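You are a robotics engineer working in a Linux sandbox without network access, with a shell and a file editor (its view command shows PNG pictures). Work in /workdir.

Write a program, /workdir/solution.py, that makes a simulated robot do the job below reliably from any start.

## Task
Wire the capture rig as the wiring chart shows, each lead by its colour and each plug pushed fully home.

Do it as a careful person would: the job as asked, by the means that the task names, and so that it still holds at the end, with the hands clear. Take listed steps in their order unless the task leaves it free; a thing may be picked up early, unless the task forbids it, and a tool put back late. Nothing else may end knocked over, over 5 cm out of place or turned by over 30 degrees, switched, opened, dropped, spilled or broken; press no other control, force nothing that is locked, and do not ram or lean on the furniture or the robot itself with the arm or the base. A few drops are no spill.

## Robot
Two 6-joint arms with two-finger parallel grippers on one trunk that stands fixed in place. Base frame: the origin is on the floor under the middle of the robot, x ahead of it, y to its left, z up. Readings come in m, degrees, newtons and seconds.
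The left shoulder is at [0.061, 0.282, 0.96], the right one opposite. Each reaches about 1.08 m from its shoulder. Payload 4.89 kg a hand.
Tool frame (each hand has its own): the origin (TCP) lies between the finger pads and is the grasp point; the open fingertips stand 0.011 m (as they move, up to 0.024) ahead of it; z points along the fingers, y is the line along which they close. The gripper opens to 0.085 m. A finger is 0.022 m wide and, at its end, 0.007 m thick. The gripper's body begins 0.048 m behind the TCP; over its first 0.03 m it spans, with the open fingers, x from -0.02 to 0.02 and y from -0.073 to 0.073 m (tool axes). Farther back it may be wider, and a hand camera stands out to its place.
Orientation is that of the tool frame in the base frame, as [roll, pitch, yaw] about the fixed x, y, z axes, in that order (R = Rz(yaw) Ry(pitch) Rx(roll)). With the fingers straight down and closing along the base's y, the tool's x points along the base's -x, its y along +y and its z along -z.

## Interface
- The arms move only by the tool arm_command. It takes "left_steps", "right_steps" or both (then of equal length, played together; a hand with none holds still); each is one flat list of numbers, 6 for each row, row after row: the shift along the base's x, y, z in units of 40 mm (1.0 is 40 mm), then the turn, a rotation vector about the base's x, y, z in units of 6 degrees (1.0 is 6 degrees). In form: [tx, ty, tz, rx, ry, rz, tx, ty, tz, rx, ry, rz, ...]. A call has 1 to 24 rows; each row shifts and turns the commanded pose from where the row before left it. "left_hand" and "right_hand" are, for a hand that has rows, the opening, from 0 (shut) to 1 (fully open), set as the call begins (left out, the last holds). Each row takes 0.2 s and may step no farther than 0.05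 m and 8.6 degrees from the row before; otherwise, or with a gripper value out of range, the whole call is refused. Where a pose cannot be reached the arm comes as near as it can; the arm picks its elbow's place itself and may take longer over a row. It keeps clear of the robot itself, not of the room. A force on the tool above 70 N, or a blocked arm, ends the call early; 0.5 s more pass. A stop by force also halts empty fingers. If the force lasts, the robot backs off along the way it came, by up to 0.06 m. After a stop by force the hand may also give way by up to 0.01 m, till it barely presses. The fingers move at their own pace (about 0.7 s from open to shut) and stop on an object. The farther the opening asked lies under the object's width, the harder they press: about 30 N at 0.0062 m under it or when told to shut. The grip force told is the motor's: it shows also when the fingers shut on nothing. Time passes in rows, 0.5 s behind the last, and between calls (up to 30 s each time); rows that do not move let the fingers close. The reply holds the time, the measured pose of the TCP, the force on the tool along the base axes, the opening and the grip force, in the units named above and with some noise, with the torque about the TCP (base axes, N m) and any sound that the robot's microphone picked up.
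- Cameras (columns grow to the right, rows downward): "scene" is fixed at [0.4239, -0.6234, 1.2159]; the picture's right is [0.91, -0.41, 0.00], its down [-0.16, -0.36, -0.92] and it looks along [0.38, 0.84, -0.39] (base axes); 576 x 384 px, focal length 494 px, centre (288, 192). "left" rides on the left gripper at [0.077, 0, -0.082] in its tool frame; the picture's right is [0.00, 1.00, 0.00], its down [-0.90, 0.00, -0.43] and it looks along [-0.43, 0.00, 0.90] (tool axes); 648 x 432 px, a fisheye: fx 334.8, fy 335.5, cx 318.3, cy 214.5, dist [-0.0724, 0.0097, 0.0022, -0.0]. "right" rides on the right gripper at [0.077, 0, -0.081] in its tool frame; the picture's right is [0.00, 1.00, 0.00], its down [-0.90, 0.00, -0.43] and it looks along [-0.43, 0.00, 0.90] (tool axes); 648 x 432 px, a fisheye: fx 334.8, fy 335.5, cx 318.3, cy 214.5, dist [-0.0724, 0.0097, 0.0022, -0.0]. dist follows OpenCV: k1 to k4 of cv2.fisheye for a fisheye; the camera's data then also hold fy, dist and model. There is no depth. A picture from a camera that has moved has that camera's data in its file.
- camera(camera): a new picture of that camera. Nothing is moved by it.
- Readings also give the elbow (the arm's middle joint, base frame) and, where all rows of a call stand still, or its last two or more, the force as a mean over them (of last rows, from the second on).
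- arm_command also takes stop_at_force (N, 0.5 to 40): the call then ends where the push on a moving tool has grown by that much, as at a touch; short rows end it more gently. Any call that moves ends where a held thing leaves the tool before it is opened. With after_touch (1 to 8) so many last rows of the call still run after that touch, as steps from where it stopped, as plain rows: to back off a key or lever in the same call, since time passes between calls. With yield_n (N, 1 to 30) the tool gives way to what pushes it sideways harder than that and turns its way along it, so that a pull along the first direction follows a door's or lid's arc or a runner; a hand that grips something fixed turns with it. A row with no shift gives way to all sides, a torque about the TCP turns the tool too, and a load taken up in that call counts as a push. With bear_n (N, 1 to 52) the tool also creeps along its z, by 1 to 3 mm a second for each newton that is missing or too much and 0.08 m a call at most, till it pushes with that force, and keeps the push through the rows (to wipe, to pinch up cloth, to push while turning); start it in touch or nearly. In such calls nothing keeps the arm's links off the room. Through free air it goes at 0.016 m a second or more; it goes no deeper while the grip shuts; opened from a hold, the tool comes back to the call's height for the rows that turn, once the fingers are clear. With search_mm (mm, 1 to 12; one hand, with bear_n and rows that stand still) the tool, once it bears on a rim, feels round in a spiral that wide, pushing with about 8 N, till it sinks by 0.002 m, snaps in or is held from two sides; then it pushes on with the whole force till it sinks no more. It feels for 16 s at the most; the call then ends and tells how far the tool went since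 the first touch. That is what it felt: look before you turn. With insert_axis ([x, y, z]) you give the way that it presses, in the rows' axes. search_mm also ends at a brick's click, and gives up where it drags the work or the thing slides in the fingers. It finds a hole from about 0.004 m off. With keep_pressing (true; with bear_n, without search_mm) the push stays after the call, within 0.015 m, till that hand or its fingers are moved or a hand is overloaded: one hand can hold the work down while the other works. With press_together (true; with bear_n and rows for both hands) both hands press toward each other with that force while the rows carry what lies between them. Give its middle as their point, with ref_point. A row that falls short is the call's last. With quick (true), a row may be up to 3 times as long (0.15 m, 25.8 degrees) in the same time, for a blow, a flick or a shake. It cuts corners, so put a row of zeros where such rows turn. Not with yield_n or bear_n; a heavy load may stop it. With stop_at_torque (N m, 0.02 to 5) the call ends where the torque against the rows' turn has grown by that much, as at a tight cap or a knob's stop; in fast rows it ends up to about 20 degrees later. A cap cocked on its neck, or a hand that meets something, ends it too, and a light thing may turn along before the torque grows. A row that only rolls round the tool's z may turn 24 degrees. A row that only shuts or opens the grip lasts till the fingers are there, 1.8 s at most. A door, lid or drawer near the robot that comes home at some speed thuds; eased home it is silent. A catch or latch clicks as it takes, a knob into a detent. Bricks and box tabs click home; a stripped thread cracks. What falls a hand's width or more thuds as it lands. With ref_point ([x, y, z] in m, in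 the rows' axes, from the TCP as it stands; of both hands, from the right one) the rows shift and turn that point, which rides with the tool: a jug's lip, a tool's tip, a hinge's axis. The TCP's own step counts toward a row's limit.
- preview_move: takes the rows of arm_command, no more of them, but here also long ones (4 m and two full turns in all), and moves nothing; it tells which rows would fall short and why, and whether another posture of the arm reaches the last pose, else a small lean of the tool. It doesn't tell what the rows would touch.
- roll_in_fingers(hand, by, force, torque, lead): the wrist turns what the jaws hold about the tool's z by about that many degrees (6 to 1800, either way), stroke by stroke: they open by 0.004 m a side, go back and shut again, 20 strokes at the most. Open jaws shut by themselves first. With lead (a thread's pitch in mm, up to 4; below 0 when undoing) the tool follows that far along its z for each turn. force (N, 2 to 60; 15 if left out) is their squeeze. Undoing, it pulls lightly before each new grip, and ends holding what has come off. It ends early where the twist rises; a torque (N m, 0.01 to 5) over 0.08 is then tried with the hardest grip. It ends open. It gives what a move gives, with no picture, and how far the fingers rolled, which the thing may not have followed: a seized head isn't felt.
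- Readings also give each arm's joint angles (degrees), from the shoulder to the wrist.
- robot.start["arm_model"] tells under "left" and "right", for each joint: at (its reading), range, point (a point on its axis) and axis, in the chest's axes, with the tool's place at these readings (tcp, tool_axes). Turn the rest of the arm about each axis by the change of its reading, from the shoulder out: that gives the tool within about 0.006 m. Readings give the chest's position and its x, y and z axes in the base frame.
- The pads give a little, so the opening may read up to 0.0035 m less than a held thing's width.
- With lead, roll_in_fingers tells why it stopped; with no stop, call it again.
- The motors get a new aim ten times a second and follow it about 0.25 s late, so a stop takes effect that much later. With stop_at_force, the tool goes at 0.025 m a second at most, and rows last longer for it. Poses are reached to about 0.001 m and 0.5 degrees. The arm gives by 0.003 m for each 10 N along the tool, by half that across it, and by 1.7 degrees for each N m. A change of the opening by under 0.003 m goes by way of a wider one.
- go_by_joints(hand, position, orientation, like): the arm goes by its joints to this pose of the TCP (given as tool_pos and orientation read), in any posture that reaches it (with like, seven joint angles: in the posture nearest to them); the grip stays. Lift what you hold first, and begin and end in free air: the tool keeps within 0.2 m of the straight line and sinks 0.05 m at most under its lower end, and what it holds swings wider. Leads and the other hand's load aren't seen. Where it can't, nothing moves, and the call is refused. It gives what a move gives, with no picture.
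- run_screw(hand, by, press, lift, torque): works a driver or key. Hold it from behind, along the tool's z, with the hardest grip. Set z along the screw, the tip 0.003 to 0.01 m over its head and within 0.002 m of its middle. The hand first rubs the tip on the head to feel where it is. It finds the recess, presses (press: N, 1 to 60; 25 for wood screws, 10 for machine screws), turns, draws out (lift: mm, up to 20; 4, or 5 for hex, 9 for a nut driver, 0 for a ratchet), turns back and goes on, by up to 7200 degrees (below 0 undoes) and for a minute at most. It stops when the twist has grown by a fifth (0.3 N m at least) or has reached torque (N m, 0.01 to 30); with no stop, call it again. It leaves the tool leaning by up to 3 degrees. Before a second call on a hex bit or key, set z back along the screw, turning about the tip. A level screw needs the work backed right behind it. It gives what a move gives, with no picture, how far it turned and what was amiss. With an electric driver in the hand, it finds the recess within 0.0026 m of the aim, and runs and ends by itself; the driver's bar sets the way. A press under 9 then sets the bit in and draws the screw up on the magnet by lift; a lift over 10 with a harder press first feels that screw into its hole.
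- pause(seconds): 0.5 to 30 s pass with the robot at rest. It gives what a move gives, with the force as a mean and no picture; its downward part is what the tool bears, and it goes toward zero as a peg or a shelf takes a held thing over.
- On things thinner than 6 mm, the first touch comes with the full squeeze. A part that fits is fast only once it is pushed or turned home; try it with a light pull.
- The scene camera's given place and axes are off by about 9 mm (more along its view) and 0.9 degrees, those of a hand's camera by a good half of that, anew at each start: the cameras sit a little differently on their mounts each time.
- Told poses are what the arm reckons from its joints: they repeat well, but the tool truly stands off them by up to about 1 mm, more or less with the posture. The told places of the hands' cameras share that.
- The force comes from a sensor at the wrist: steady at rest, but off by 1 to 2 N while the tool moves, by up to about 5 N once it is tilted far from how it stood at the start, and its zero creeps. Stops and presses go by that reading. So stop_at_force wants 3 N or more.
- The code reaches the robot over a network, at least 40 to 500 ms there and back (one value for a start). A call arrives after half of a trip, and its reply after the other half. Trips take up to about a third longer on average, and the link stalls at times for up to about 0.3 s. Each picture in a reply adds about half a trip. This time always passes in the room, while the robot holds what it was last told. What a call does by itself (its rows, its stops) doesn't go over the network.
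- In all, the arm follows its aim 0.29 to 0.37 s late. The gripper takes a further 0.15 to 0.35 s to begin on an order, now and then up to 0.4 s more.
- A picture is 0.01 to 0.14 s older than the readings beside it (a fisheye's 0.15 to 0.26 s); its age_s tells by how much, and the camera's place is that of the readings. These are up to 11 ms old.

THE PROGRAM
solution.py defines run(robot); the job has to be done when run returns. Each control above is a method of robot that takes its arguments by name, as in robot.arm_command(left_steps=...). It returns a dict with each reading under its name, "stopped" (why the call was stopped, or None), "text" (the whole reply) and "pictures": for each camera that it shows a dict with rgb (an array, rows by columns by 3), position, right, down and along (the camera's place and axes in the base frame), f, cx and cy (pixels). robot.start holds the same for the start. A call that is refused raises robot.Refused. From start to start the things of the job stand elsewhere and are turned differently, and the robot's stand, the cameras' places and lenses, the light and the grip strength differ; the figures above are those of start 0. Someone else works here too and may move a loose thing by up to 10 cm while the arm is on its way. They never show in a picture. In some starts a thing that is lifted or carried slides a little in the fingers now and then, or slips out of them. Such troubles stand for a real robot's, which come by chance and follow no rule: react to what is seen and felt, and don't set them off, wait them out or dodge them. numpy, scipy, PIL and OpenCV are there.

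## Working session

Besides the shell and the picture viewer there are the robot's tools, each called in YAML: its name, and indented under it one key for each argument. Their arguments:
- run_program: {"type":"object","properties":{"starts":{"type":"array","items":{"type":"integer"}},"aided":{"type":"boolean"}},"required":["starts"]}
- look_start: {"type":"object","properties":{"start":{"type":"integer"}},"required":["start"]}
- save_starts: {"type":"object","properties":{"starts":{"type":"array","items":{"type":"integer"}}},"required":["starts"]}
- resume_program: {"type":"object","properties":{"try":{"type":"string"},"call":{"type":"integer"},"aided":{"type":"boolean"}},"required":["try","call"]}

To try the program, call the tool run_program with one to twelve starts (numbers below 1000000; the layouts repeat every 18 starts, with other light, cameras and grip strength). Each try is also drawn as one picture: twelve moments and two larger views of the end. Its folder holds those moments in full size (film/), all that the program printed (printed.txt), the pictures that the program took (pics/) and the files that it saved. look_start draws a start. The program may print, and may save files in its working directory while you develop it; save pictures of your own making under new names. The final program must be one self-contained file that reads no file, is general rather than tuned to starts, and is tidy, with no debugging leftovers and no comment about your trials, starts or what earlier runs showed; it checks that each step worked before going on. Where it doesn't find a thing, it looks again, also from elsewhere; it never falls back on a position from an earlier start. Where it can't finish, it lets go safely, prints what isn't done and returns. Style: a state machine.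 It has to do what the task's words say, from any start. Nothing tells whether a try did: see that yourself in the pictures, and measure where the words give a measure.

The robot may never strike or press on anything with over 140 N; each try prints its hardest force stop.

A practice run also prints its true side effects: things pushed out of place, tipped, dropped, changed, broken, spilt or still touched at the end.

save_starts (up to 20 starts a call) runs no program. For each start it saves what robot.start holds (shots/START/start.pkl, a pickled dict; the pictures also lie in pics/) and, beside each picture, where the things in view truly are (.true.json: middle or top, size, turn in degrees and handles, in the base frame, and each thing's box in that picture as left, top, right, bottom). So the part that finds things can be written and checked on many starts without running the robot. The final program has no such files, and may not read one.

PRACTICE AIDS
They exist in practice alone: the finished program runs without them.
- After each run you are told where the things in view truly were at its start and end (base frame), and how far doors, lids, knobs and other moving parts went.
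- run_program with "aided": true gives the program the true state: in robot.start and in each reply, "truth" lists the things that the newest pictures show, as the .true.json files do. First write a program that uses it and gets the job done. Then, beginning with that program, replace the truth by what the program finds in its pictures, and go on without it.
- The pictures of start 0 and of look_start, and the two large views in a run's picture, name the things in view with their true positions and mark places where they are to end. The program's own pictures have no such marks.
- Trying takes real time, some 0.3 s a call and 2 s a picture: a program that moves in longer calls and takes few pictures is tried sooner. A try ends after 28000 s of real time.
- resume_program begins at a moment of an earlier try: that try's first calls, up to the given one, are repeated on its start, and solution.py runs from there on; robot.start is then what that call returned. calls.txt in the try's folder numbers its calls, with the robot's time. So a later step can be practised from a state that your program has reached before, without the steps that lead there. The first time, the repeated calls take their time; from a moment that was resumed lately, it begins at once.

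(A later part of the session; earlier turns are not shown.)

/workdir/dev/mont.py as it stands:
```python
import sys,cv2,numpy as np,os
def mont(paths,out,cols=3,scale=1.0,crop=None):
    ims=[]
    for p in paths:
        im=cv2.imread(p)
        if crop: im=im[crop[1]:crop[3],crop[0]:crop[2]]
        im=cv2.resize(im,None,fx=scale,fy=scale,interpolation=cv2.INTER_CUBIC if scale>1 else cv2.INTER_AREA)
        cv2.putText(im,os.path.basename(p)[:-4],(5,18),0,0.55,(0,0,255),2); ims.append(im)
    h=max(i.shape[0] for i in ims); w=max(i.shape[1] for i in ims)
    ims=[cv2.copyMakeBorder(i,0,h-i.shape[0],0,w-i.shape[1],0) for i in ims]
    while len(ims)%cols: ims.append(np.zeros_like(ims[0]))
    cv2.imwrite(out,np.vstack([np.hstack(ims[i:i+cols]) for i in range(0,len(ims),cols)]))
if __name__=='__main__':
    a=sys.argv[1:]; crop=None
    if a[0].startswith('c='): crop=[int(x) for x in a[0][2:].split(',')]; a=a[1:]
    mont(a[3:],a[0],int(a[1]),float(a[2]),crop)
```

run_program:
  starts: [0]
  aided: true

```text
start 0: the program ran to its end; ended at 94 s after 50 calls; force stops 0; side effects: rig blue lead b is still touched; picture: runs/003_start0/film.png
truly, at the start (base frame, m): red lead middle [0.68, 0.319, 0.743]; red plug middle [0.65, 0.183, 0.746], turned 176.0 degrees; red plug middle [0.686, 0.196, 0.747], turned 170.0 degrees; blue lead middle [0.717, -0.042, 0.743]; blue plug middle [0.668, 0.091, 0.747], turned 10.0 degrees; blue plug middle [0.718, 0.085, 0.747], turned 11.0 degrees; green lead middle [0.731, 0.205, 0.744]; green plug middle [0.768, 0.068, 0.747], turned -158.0 degrees; green plug middle [0.806, 0.101, 0.747], turned -157.0 degrees; yellow lead middle [0.728, -0.151, 0.744]; yellow plug middle [0.755, -0.013,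 0.747], turned -22.0 degrees; yellow plug middle [0.801, -0.043, 0.746], turned -22.0 degrees
truly, at the end (base frame, m): red lead middle [0.68, 0.319, 0.743]; red plug middle [0.649, 0.183, 0.746], turned 175.0 degrees; red plug middle [0.686, 0.196, 0.747], turned 170.0 degrees; blue lead middle [0.717, 0.11, 0.755]; blue plug middle [0.66, 0.161, 0.747], turned -33.0 degrees; blue plug middle [0.85, 0.23, 0.79], turned -90.0 degrees; green lead middle [0.731, 0.205, 0.744]; green plug middle [0.768, 0.068, 0.747], turned -158.0 degrees; green plug middle [0.806, 0.101, 0.747], turned -157.0 degrees; yellow lead middle [0.73, -0.147, 0.743]; yellow plug middle [0.757, -0.004, 0.746], turned -19.0 degrees; yellow plug middle [0.801, -0.043, 0.746], turned -22.0 degrees; wiring chart middle [1.135, 0.029, 0.873], turned -102.0 degrees; roller post middle [0.733, -0.545, 0.764], turned -90.0 degrees
79.7, 9.6, -179.9], 'left_ft_force': [-0.8, 0.3, -2.5], 'left_mean force': [-0.74, 0.26, -2.26], 'left_ft_torque': [-0.1, 0.01, -0.02], 'left_finger_gap': 0.0148, 'left_grasp_force': 29.7}
{'stopped': None, 'clock': 77.1, 'left_tool_pos': [0.8331, 0.2298, 0.8093], 'left_orientation': [-179.8, 10.0, -179.7], 'left_ft_force': [-2.6, 1.3, -3.7], 'left_mean force': [-2.65, 0.73, -3.64], 'left_ft_torque': [-0.1, 0.1, 0.0], 'left_finger_gap': 0.0148, 'left_grasp_force': 29.6}
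{'stopped': None, 'clock': 79.3, 'left_tool_pos': [0.836, 0.23, 0.8093], 'left_orientation': [-180.0, 10.0, 179.7], 'left_ft_force': [-3.3, 0.3, -5.2], 'left_mean force': [-3.47, 0.51, -5.23], 'left_ft_torque': [-0.04, 0.12, -0.01], 'left_finger_gap': 0.0148, 'left_grasp_force': 29.7}
{'stopped': None, 'clock': 81.3, 'left_tool_pos': [0.8371, 0.2301, 0.8094], 'left_orientation': [180.0, 9.8, 179.7], 'left_ft_force': [-6.3, 0.1, -5.9], 'left_mean force': [-6.24, 0.01, -5.89], 'left_ft_torque': [0.0, 0.15, -0.01], 'left_finger_gap': 0.0148, 'left_grasp_force': 30.0}
{'stopped': None, 'clock': 83.5, 'left_tool_pos': [0.8401, 0.2295, 0.8094], 'left_orientation': [179.7, 9.4, -179.8], 'left_ft_force': [-9.0, 2.3, -6.0], 'left_mean force': [-9.88, 2.42, -5.59], 'left_ft_torque': [-0.04, 0.17, 0.03], 'left_finger_gap': 0.0148, 'left_grasp_force': 29.8}
{'stopped': None, 'clock': 85.5, 'left_tool_pos': [0.8421, 0.2297, 0.8091], 'left_orientation': [-179.9, 10.3, 180.0], 'left_ft_force': [-7.5, 1.8, -7.3], 'left_mean force': [-7.91, 1.85, -7.24], 'left_ft_torque': [-0.04, 0.22, 0.03], 'left_finger_gap': 0.0148, 'left_grasp_force': 30.0, 'heard': 'snap'}
{'stopped': None, 'clock': 87.5, 'left_tool_pos': [0.8431, 0.2296, 0.8095], 'left_orientation': [180.0, 9.6, -179.9], 'left_ft_force': [-12.5, 2.9, -8.5], 'left_mean force': [-12.01, 2.92, -8.51], 'left_ft_torque': [-0.1, 0.3, 0.03], 'left_finger_gap': 0.0148, 'left_grasp_force': 29.3}
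{'stopped': None, 'clock': 89.7, 'left_tool_pos': [0.8432, 0.2296, 0.8096], 'left_orientation': [180.0, 9.4, -179.9], 'left_ft_force': [-23.3, 2.6, -6.8], 'left_mean force': [-23.34, 2.59, -6.91], 'left_ft_torque': [-0.07, 0.5, 0.01], 'left_finger_gap': 0.0148, 'left_grasp_force': 29.8}
{'stopped': None, 'clock': 92.1, 'left_tool_pos': [0.8434, 0.2295, 0.8097], 'left_orientation': [179.8, 9.2, -179.9], 'left_ft_force': [-37.2, 2.8, -6.3], 'left_mean force': [-37.12, 2.95, -6.04], 'left_ft_torque': [0.0, 0.65, 0.02], 'left_finger_gap': 0.0148, 'left_grasp_force': 29.9}
```

```bash
cd /workdir; sed 's/left_//g' runs/003_start0/printed.txt | cut -c1-330 | head -22; python3 dev/mont.py v/m.png 3 1 $(ls runs/003_start0/pics/*.png | tail -n +4 | head -9);python3 dev/mont.py v/m2.png 3 1 $(ls runs/003_start0/pics/*.png | tail -n +13)
```

```text
<class 'list'>
STOP stopped in row 14 (left hand): the force on the tool changed by as much as was asked; the commanded pose now lies on the row's line, as far along as the tool got
{'stopped': "stopped in row 14 (left hand): the force on the tool changed by as much as was asked; the commanded pose now lies on the row's line, as far along as the tool got", 'clock': 7.0, 'tool_pos': [0.7801, 0.3604, 0.7642], 'orientation': [-180.0, -0.1, -180.0], 'ft_force': [0.1, -0.2, -0.1], 'ft_torque': [0.02, 0.02, 0.0],
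{'stopped': None, 'clock': 8.4, 'tool_pos': [0.7802, 0.3604, 0.7642], 'orientation': [-180.0, -0.1, -180.0], 'ft_force': [-0.2, -0.1, -0.2], 'mean force': [-0.15, -0.11, -0.32], 'ft_torque': [0.01, -0.03, 0.0], 'finger_gap': 0.0133, 'grasp_force': 0.1}
STOP stopped in row 15 (left hand): the force on the tool changed by as much as was asked; the commanded pose now lies on the row's line, as far along as the tool got
{'stopped': "stopped in row 15 (left hand): the force on the tool changed by as much as was asked; the commanded pose now lies on the row's line, as far along as the tool got", 'clock': 15.7, 'tool_pos': [0.7806, 0.3603, 0.7633], 'orientation': [-180.0, -0.1, -180.0], 'ft_force': [-0.1, 0.6, 0.8], 'ft_torque': [-0.1, 0.01, 0.01]
{'stopped': None, 'clock': 17.1, 'tool_pos': [0.7807, 0.3603, 0.7633], 'orientation': [-180.0, -0.1, -180.0], 'ft_force': [-0.2, 0.6, 0.4], 'mean force': [-0.08, 0.65, 0.44], 'ft_torque': [-0.09, -0.03, 0.01], 'finger_gap': 0.0341, 'grasp_force': 0.0}
STOP stopped in row 11 (left hand): the force on the tool changed by as much as was asked; the commanded pose now lies on the row's line, as far along as the tool got
{'stopped': "stopped in row 11 (left hand): the force on the tool changed by as much as was asked; the commanded pose now lies on the row's line, as far along as the tool got", 'clock': 23.8, 'tool_pos': [0.7801, 0.3605, 0.7661], 'orientation': [179.8, 12.0, -180.0], 'ft_force': [-0.1, -0.1, 0.1], 'ft_torque': [0.03, -0.01, 0.0]
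{'stopped': None, 'clock': 25.2, 'tool_pos': [0.7801, 0.3605, 0.7661], 'orientation': [179.8, 12.0, -180.0], 'ft_force': [-0.1, 0.0, -0.4], 'mean force': [-0.07, -0.14, -0.27], 'ft_torque': [0.01, -0.03, -0.01], 'finger_gap': 0.0133, 'grasp_force': 0.0}
{'stopped': None, 'clock': 35.8, 'tool_pos': [0.7198, 0.079, 0.7668], 'orientation': [179.9, 9.7, -79.0], 'ft_force': [-0.2, 0.2, 0.4], 'mean force': [-0.01, 0.12, 0.04], 'ft_torque': [-0.02, -0.02, 0.02], 'finger_gap': 0.0341, 'grasp_force': 0.0}
{'stopped': None, 'clock': 38.4, 'tool_pos': [0.7184, 0.0781, 0.7659], 'orientation': [179.8, 10.4, -79.0], 'ft_force': [-0.4, -0.3, 1.3], 'mean force': [-0.23, -0.15, 1.02], 'ft_torque': [0.01, 0.04, 0.02], 'finger_gap': 0.0152, 'grasp_force': 29.7}
{'stopped': None, 'clock': 41.6, 'tool_pos': [0.7192, 0.0793, 0.8157], 'orientation': [179.9, 9.7, -79.0], 'ft_force': [-0.1, 0.2, -1.0], 'mean force': [-0.1, 0.38, -1.06], 'ft_torque': [-0.01, -0.01, 0.0], 'finger_gap': 0.0152, 'grasp_force': 29.7}
{'stopped': None, 'clock': 48.5, 'tool_pos': [0.759, 0.119, 0.8313], 'orientation': [-179.6, 9.9, -179.8], 'ft_force': [-0.2, 0.4, -0.3], 'mean force': [-0.08, 0.45, -0.54], 'ft_torque': [-0.06, -0.05, -0.02], 'finger_gap': 0.0152, 'grasp_force': 29.6}
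{'stopped': None, 'clock': 63.7, 'tool_pos': [0.7989, 0.2293, 0.8103], 'orientation': [179.9, 10.1, 179.6], 'ft_force': [-0.3, 0.1, -0.6], 'mean force': [0.04, 0.12, -0.78], 'ft_torque': [-0.02, -0.08, 0.0], 'finger_gap': 0.0148, 'grasp_force': 29.5}
{'stopped': None, 'clock': 66.2, 'tool_pos': [0.8238, 0.2296, 0.8097], 'orientation': [179.9, 10.1, -179.9], 'ft_force': [-0.1, 0.4, -0.8], 'mean force': [-0.15, 0.23, -0.73], 'ft_torque': [-0.08, -0.03, -0.01], 'finger_gap': 0.0148, 'grasp_force': 29.9}
{'stopped': None, 'clock': 69.5, 'tool_pos': [0.8259, 0.2299, 0.8107], 'orientation': [179.9, 10.1, -179.9], 'ft_force': [0.1, 0.6, -0.7], 'mean force': [0.06, 0.48, -0.7], 'ft_torque': [-0.09, -0.01, -0.02], 'finger_gap': 0.0148, 'grasp_force': 30.2}
{'stopped': None, 'clock': 71.6, 'tool_pos': [0.8278, 0.229, 0.8097], 'orientation': [179.9, 10.1, -179.9], 'ft_force': [-0.3, 0.4, -0.2], 'mean force': [-0.11, 0.46, -0.06], 'ft_torque': [-0.08, -0.05, -0.02], 'finger_gap': 0.0148, 'grasp_force': 29.4}
{'stopped': None, 'clock': 73.6, 'tool_pos': [0.8309, 0.2299, 0.8098], 'orientation': [-179.6, 9.9, 179.7], 'ft_force': [-0.4, 1.1, -0.9], 'mean force': [-0.28, 0.94, -0.94], 'ft_torque': [-0.16, -0.08, -0.04], 'finger_gap': 0.0148, 'grasp_force': 29.8}
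{'stopped': None, 'clock': 75.3, 'tool_pos': [0.8323, 0.2295, 0.8094], 'orientation': [179.7, 9.6, -179.9], 'ft_force': [-0.8, 0.3, -2.5], 'mean force': [-0.74, 0.26, -2.26], 'ft_torque': [-0.1, 0.01, -0.02], 'finger_gap': 0.0148, 'grasp_force': 29.7}
{'stopped': None, 'clock': 77.1, 'tool_pos': [0.8331, 0.2298, 0.8093], 'orientation': [-179.8, 10.0, -179.7], 'ft_force': [-2.6, 1.3, -3.7], 'mean force': [-2.65, 0.73, -3.64], 'ft_torque': [-0.1, 0.1, 0.0], 'finger_gap': 0.0148, 'grasp_force': 29.6}
{'stopped': None, 'clock': 79.3, 'tool_pos': [0.836, 0.23, 0.8093], 'orientation': [-180.0, 10.0, 179.7], 'ft_force': [-3.3, 0.3, -5.2], 'mean force': [-3.47, 0.51, -5.23], 'ft_torque': [-0.04, 0.12, -0.01], 'finger_gap': 0.0148, 'grasp_force': 29.7}
```

View /workdir/v/m.png

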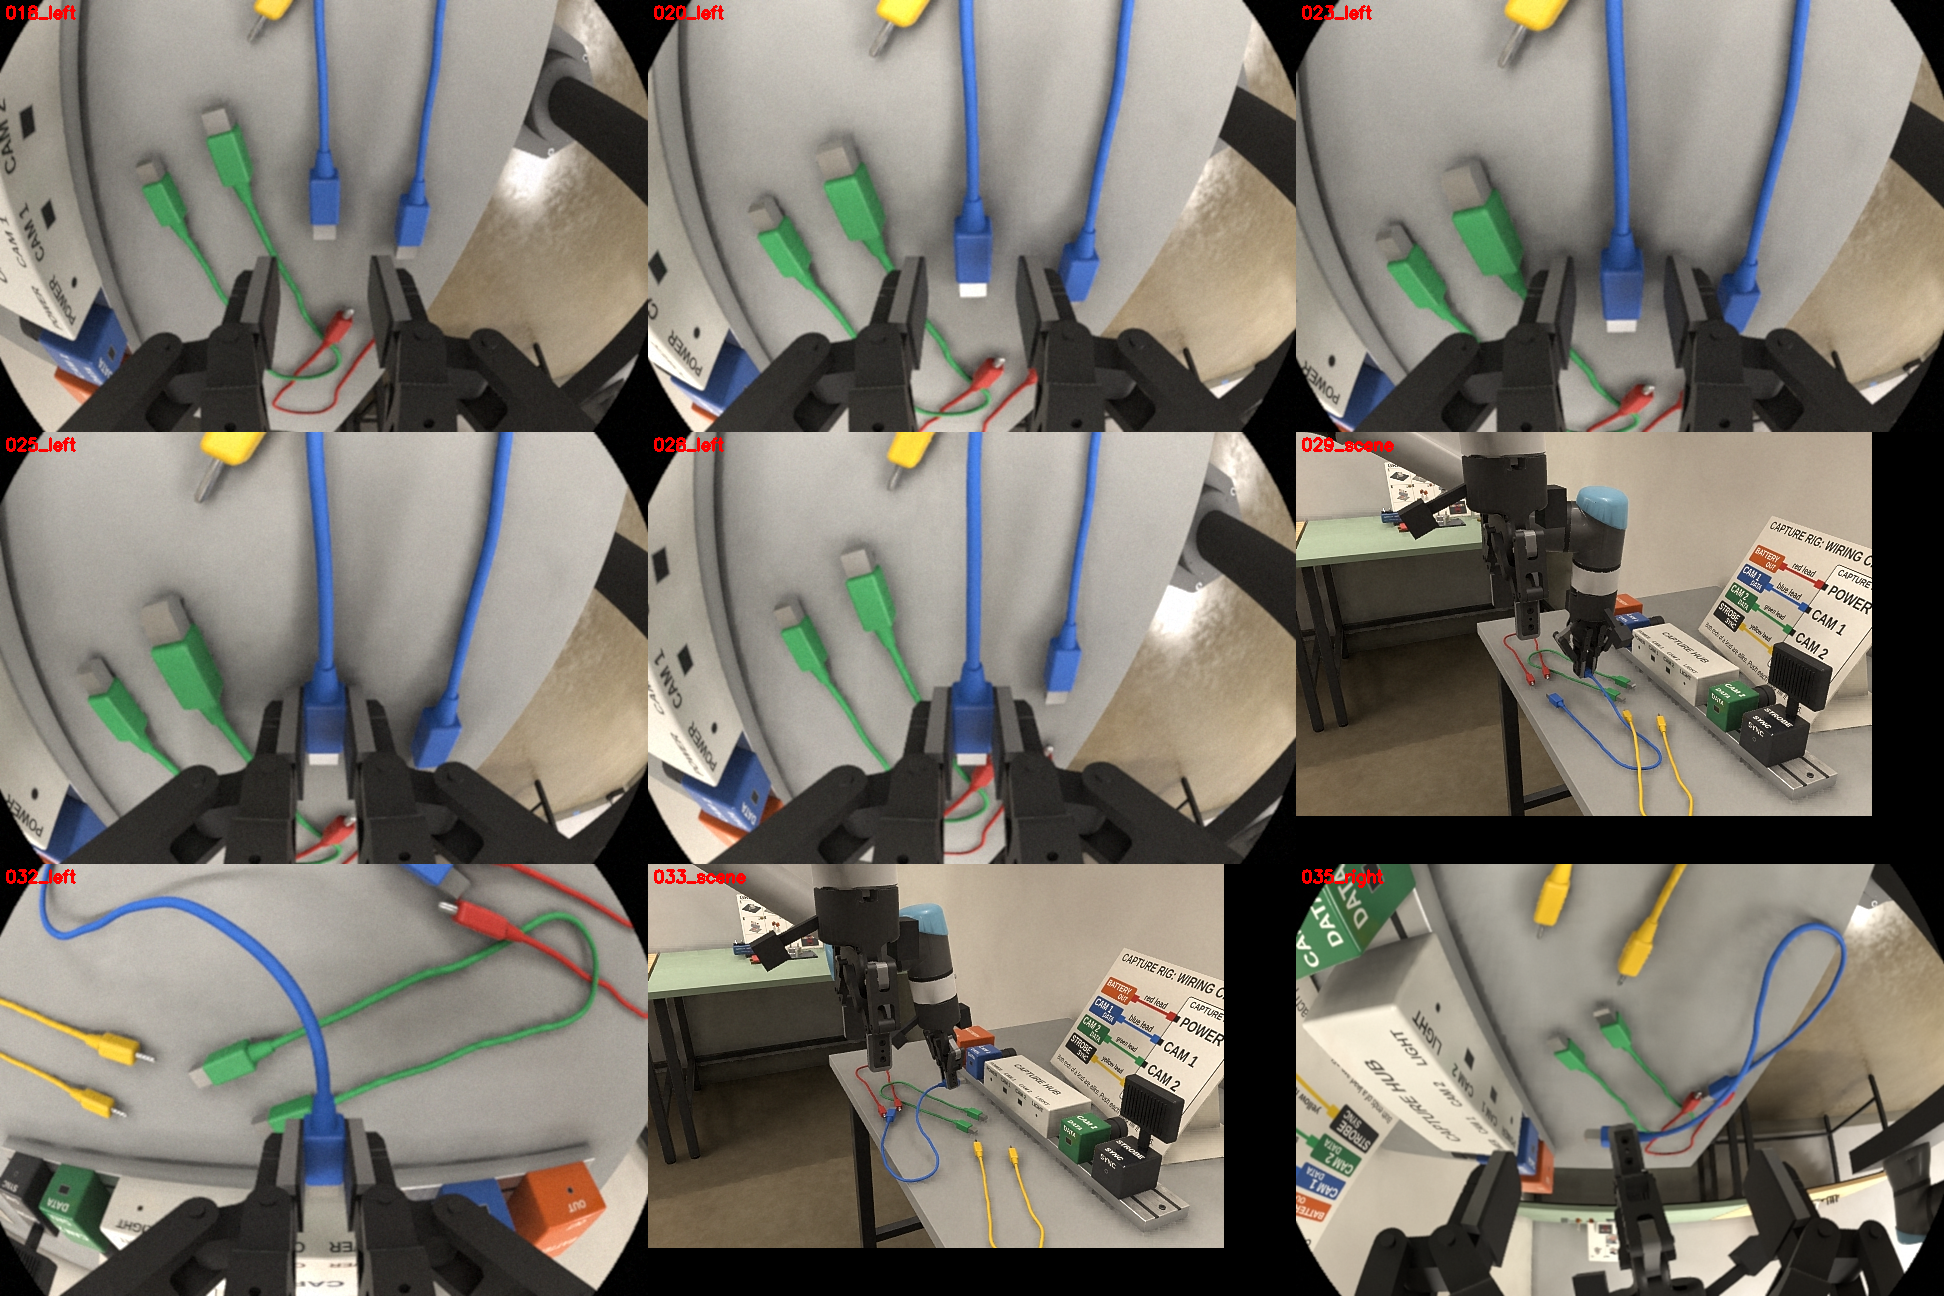

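View /workdir/v/m2.png

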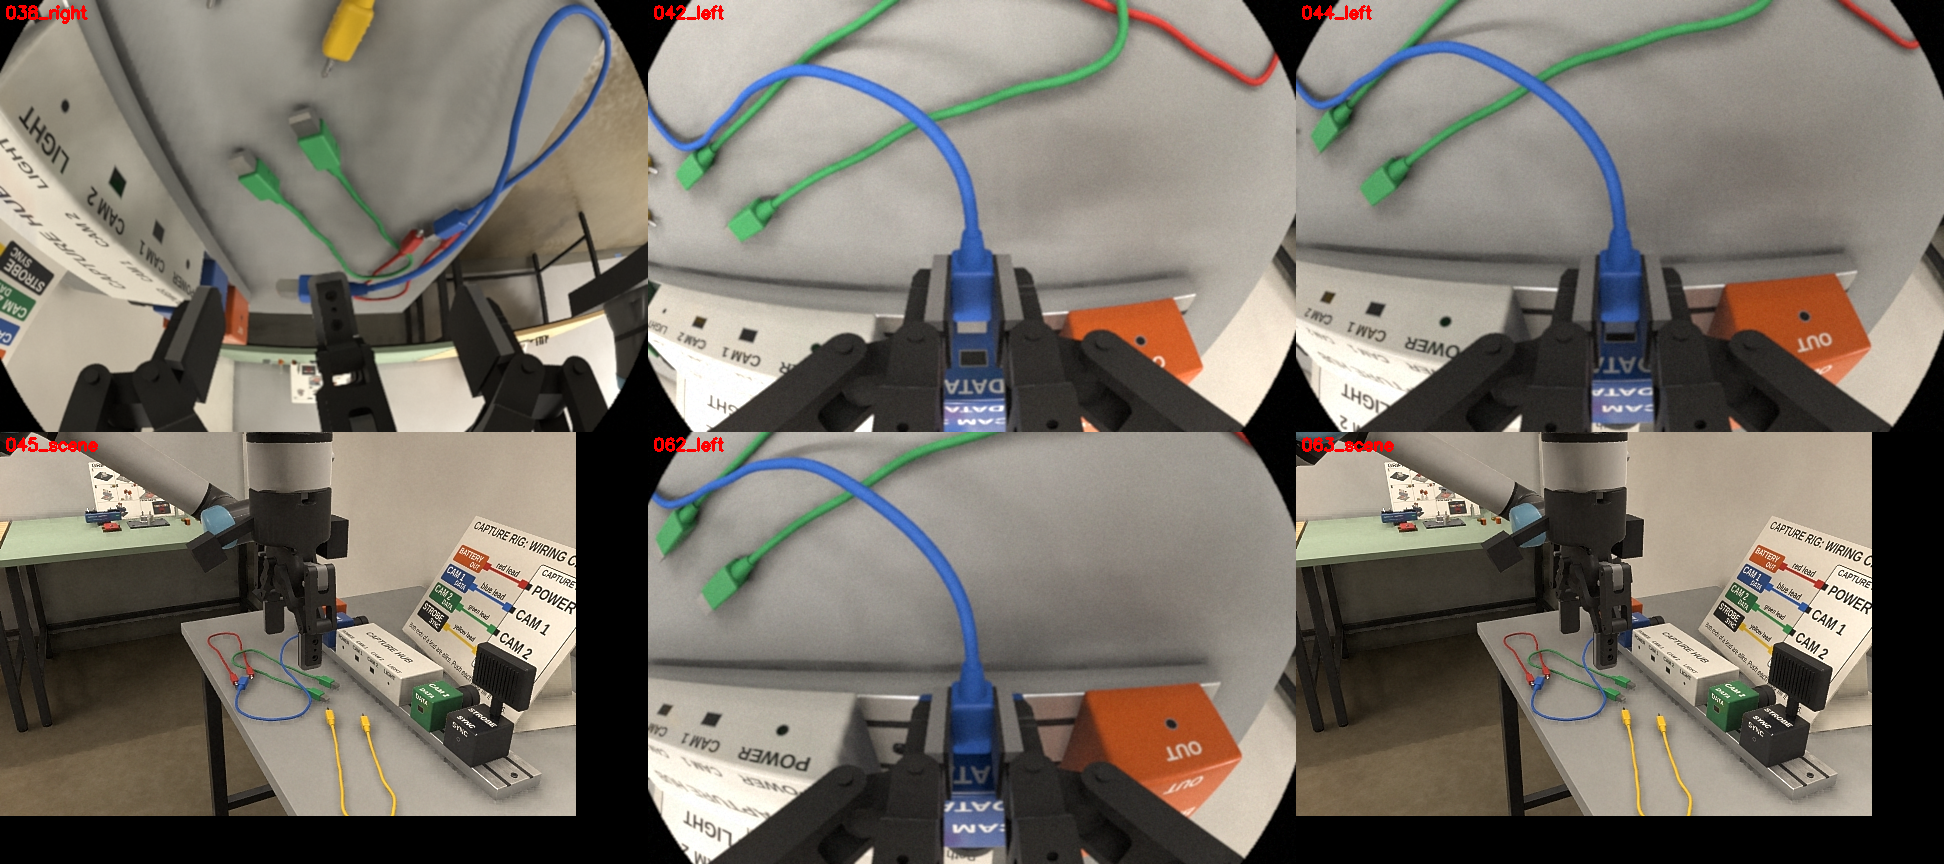

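```bash
cd /workdir; python3 -c "
import cv2,numpy as np
P='runs/003_start0/pics/'
def cr(f,x,y,w=80,s=5):
    im=cv2.imread(P+f+'.png'); im=cv2.copyMakeBorder(im,100,100,100,100,0); x+=100;y+=100
    return cv2.resize(im[y-w//2:y+w//2,x-w//2:x+w//2],(480,480),interpolation=cv2.INTER_CUBIC)
a=[cr('038_right',310,290,90),cr('038_right',308,130,70),cr('025_left',170,185,80),cr('023_left',172,185,80)]
b=[cr('042_left',324,310,140),cr('044_left',324,310,140),cr('025_left',324,290,140),cr('032_left',324,290,140)]
cv2.imwrite('v/m.png',np.vstack([np.hstack(a),np.hstack(b)]))
"
```

```text
(no output)
```

View /workdir/v/m.png

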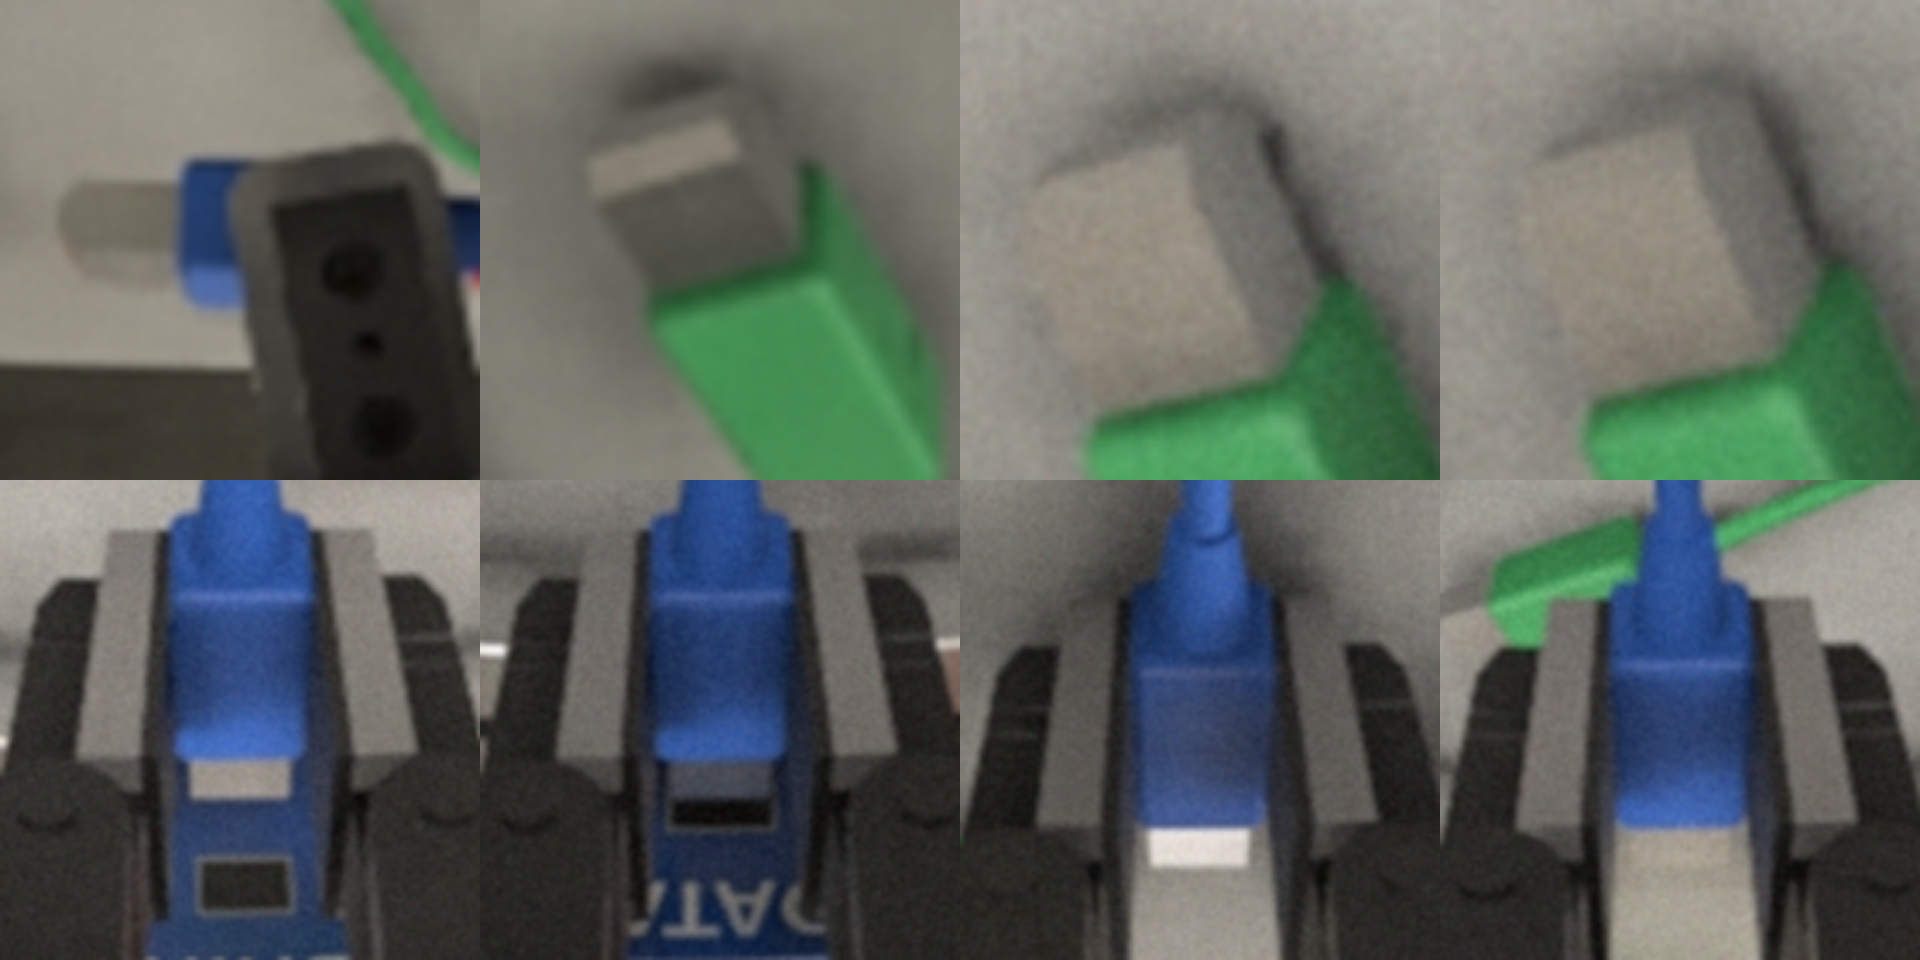

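```bash
cd /workdir; cat > dev/mv.py <<'EOF'
import numpy as np, time, pickle
from scipy.spatial.transform import Rotation as Rot
np.set_printoptions(precision=4,suppress=True,linewidth=200)
DOWN=np.diag([-1.,1,-1])
def tool_R(yaw,tilt):
    return Rot.from_euler('z',yaw,degrees=True).as_matrix()@Rot.from_euler('y',-tilt,degrees=True).as_matrix()@DOWN
class Rb:
    def __init__(s,robot):
        s.robot=robot; s.last=dict(robot.start); s.cmd={h:s.pose(h) for h in ('left','right')}
    def pose(s,h): return np.array(s.last[h+'_tool_pos']),Rot.from_euler('xyz',s.last[h+'_orientation'],degrees=True).as_matrix()
    def upd(s,r):
        s.last.update(r); return r
    def err(s,h):
        p,R=s.pose(h); return np.round((p-s.cmd[h][0])*1000,1),np.round(Rot.from_matrix(R@s.cmd[h][1].T).as_rotvec(degrees=True),2)
    def go(s,h,p,R=None,step=0.04,rstep=8,hand=None,still=0,**kw):
        p0,R0=s.cmd[h]
        if R is None: R=R0
        d=np.array(p)-p0; w=Rot.from_matrix(R@R0.T).as_rotvec(degrees=True)
        n=int(max(1,np.ceil(np.linalg.norm(d)/step),np.ceil(np.linalg.norm(w)/rstep)))
        rows=[list(d/n/0.04)+list(w/n/6)]*n+[[0]*6]*still
        s.cmd[h]=(np.array(p,float),R)
        while rows:
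            a={h+'_steps':[float(x) for r in rows[:24] for x in r]}; rows=rows[24:]
            if hand is not None: a[h+'_hand']=hand
            r=s.upd(s.robot.arm_command(**a,**kw))
            if r['stopped']: print('STOP',r['stopped']); s.cmd[h]=s.pose(h); break
        return r
    def pic(s,h):
        r=s.robot.camera(camera=h); return r
EOF
cat dev/mv.py > solution.py; cat >> solution.py <<'EOF'
def look(b,h,target,yaw,tilt,dist):
    R=tool_R(yaw,tilt); along=R@np.array([-0.43,0,0.903])
    p=np.array(target)-along*dist-R@np.array([0.077,0,-0.082])
    r=b.go(h,p,R,still=2); print(h,p,yaw,tilt,b.err(h),r['clock'],end=' ')
    b.pic(h); b.upd(b.robot.pause(seconds=0.5)); print(b.err(h))
def run(robot):
    b=Rb(robot)
    for h,s in (('left',1),('right',-1)):
        T=np.array([0.85,0.03*s,0.79])
        look(b,h,T+[0,0.08*s,0],0,30,0.33)
        look(b,h,T,-35*s,25,0.22)
        look(b,h,T+[-0.02,0.03*s,0],0,5,0.22)
        look(b,h,T+[0,0.08*s,0],25*s,25,0.22)
        look(b,h,T+[0,0.17*s,0],0,35,0.22)
        b.go(h,[0.6,0.3*s,1.0],tool_R(0,0))
EOF
```

```text
(no output)
```

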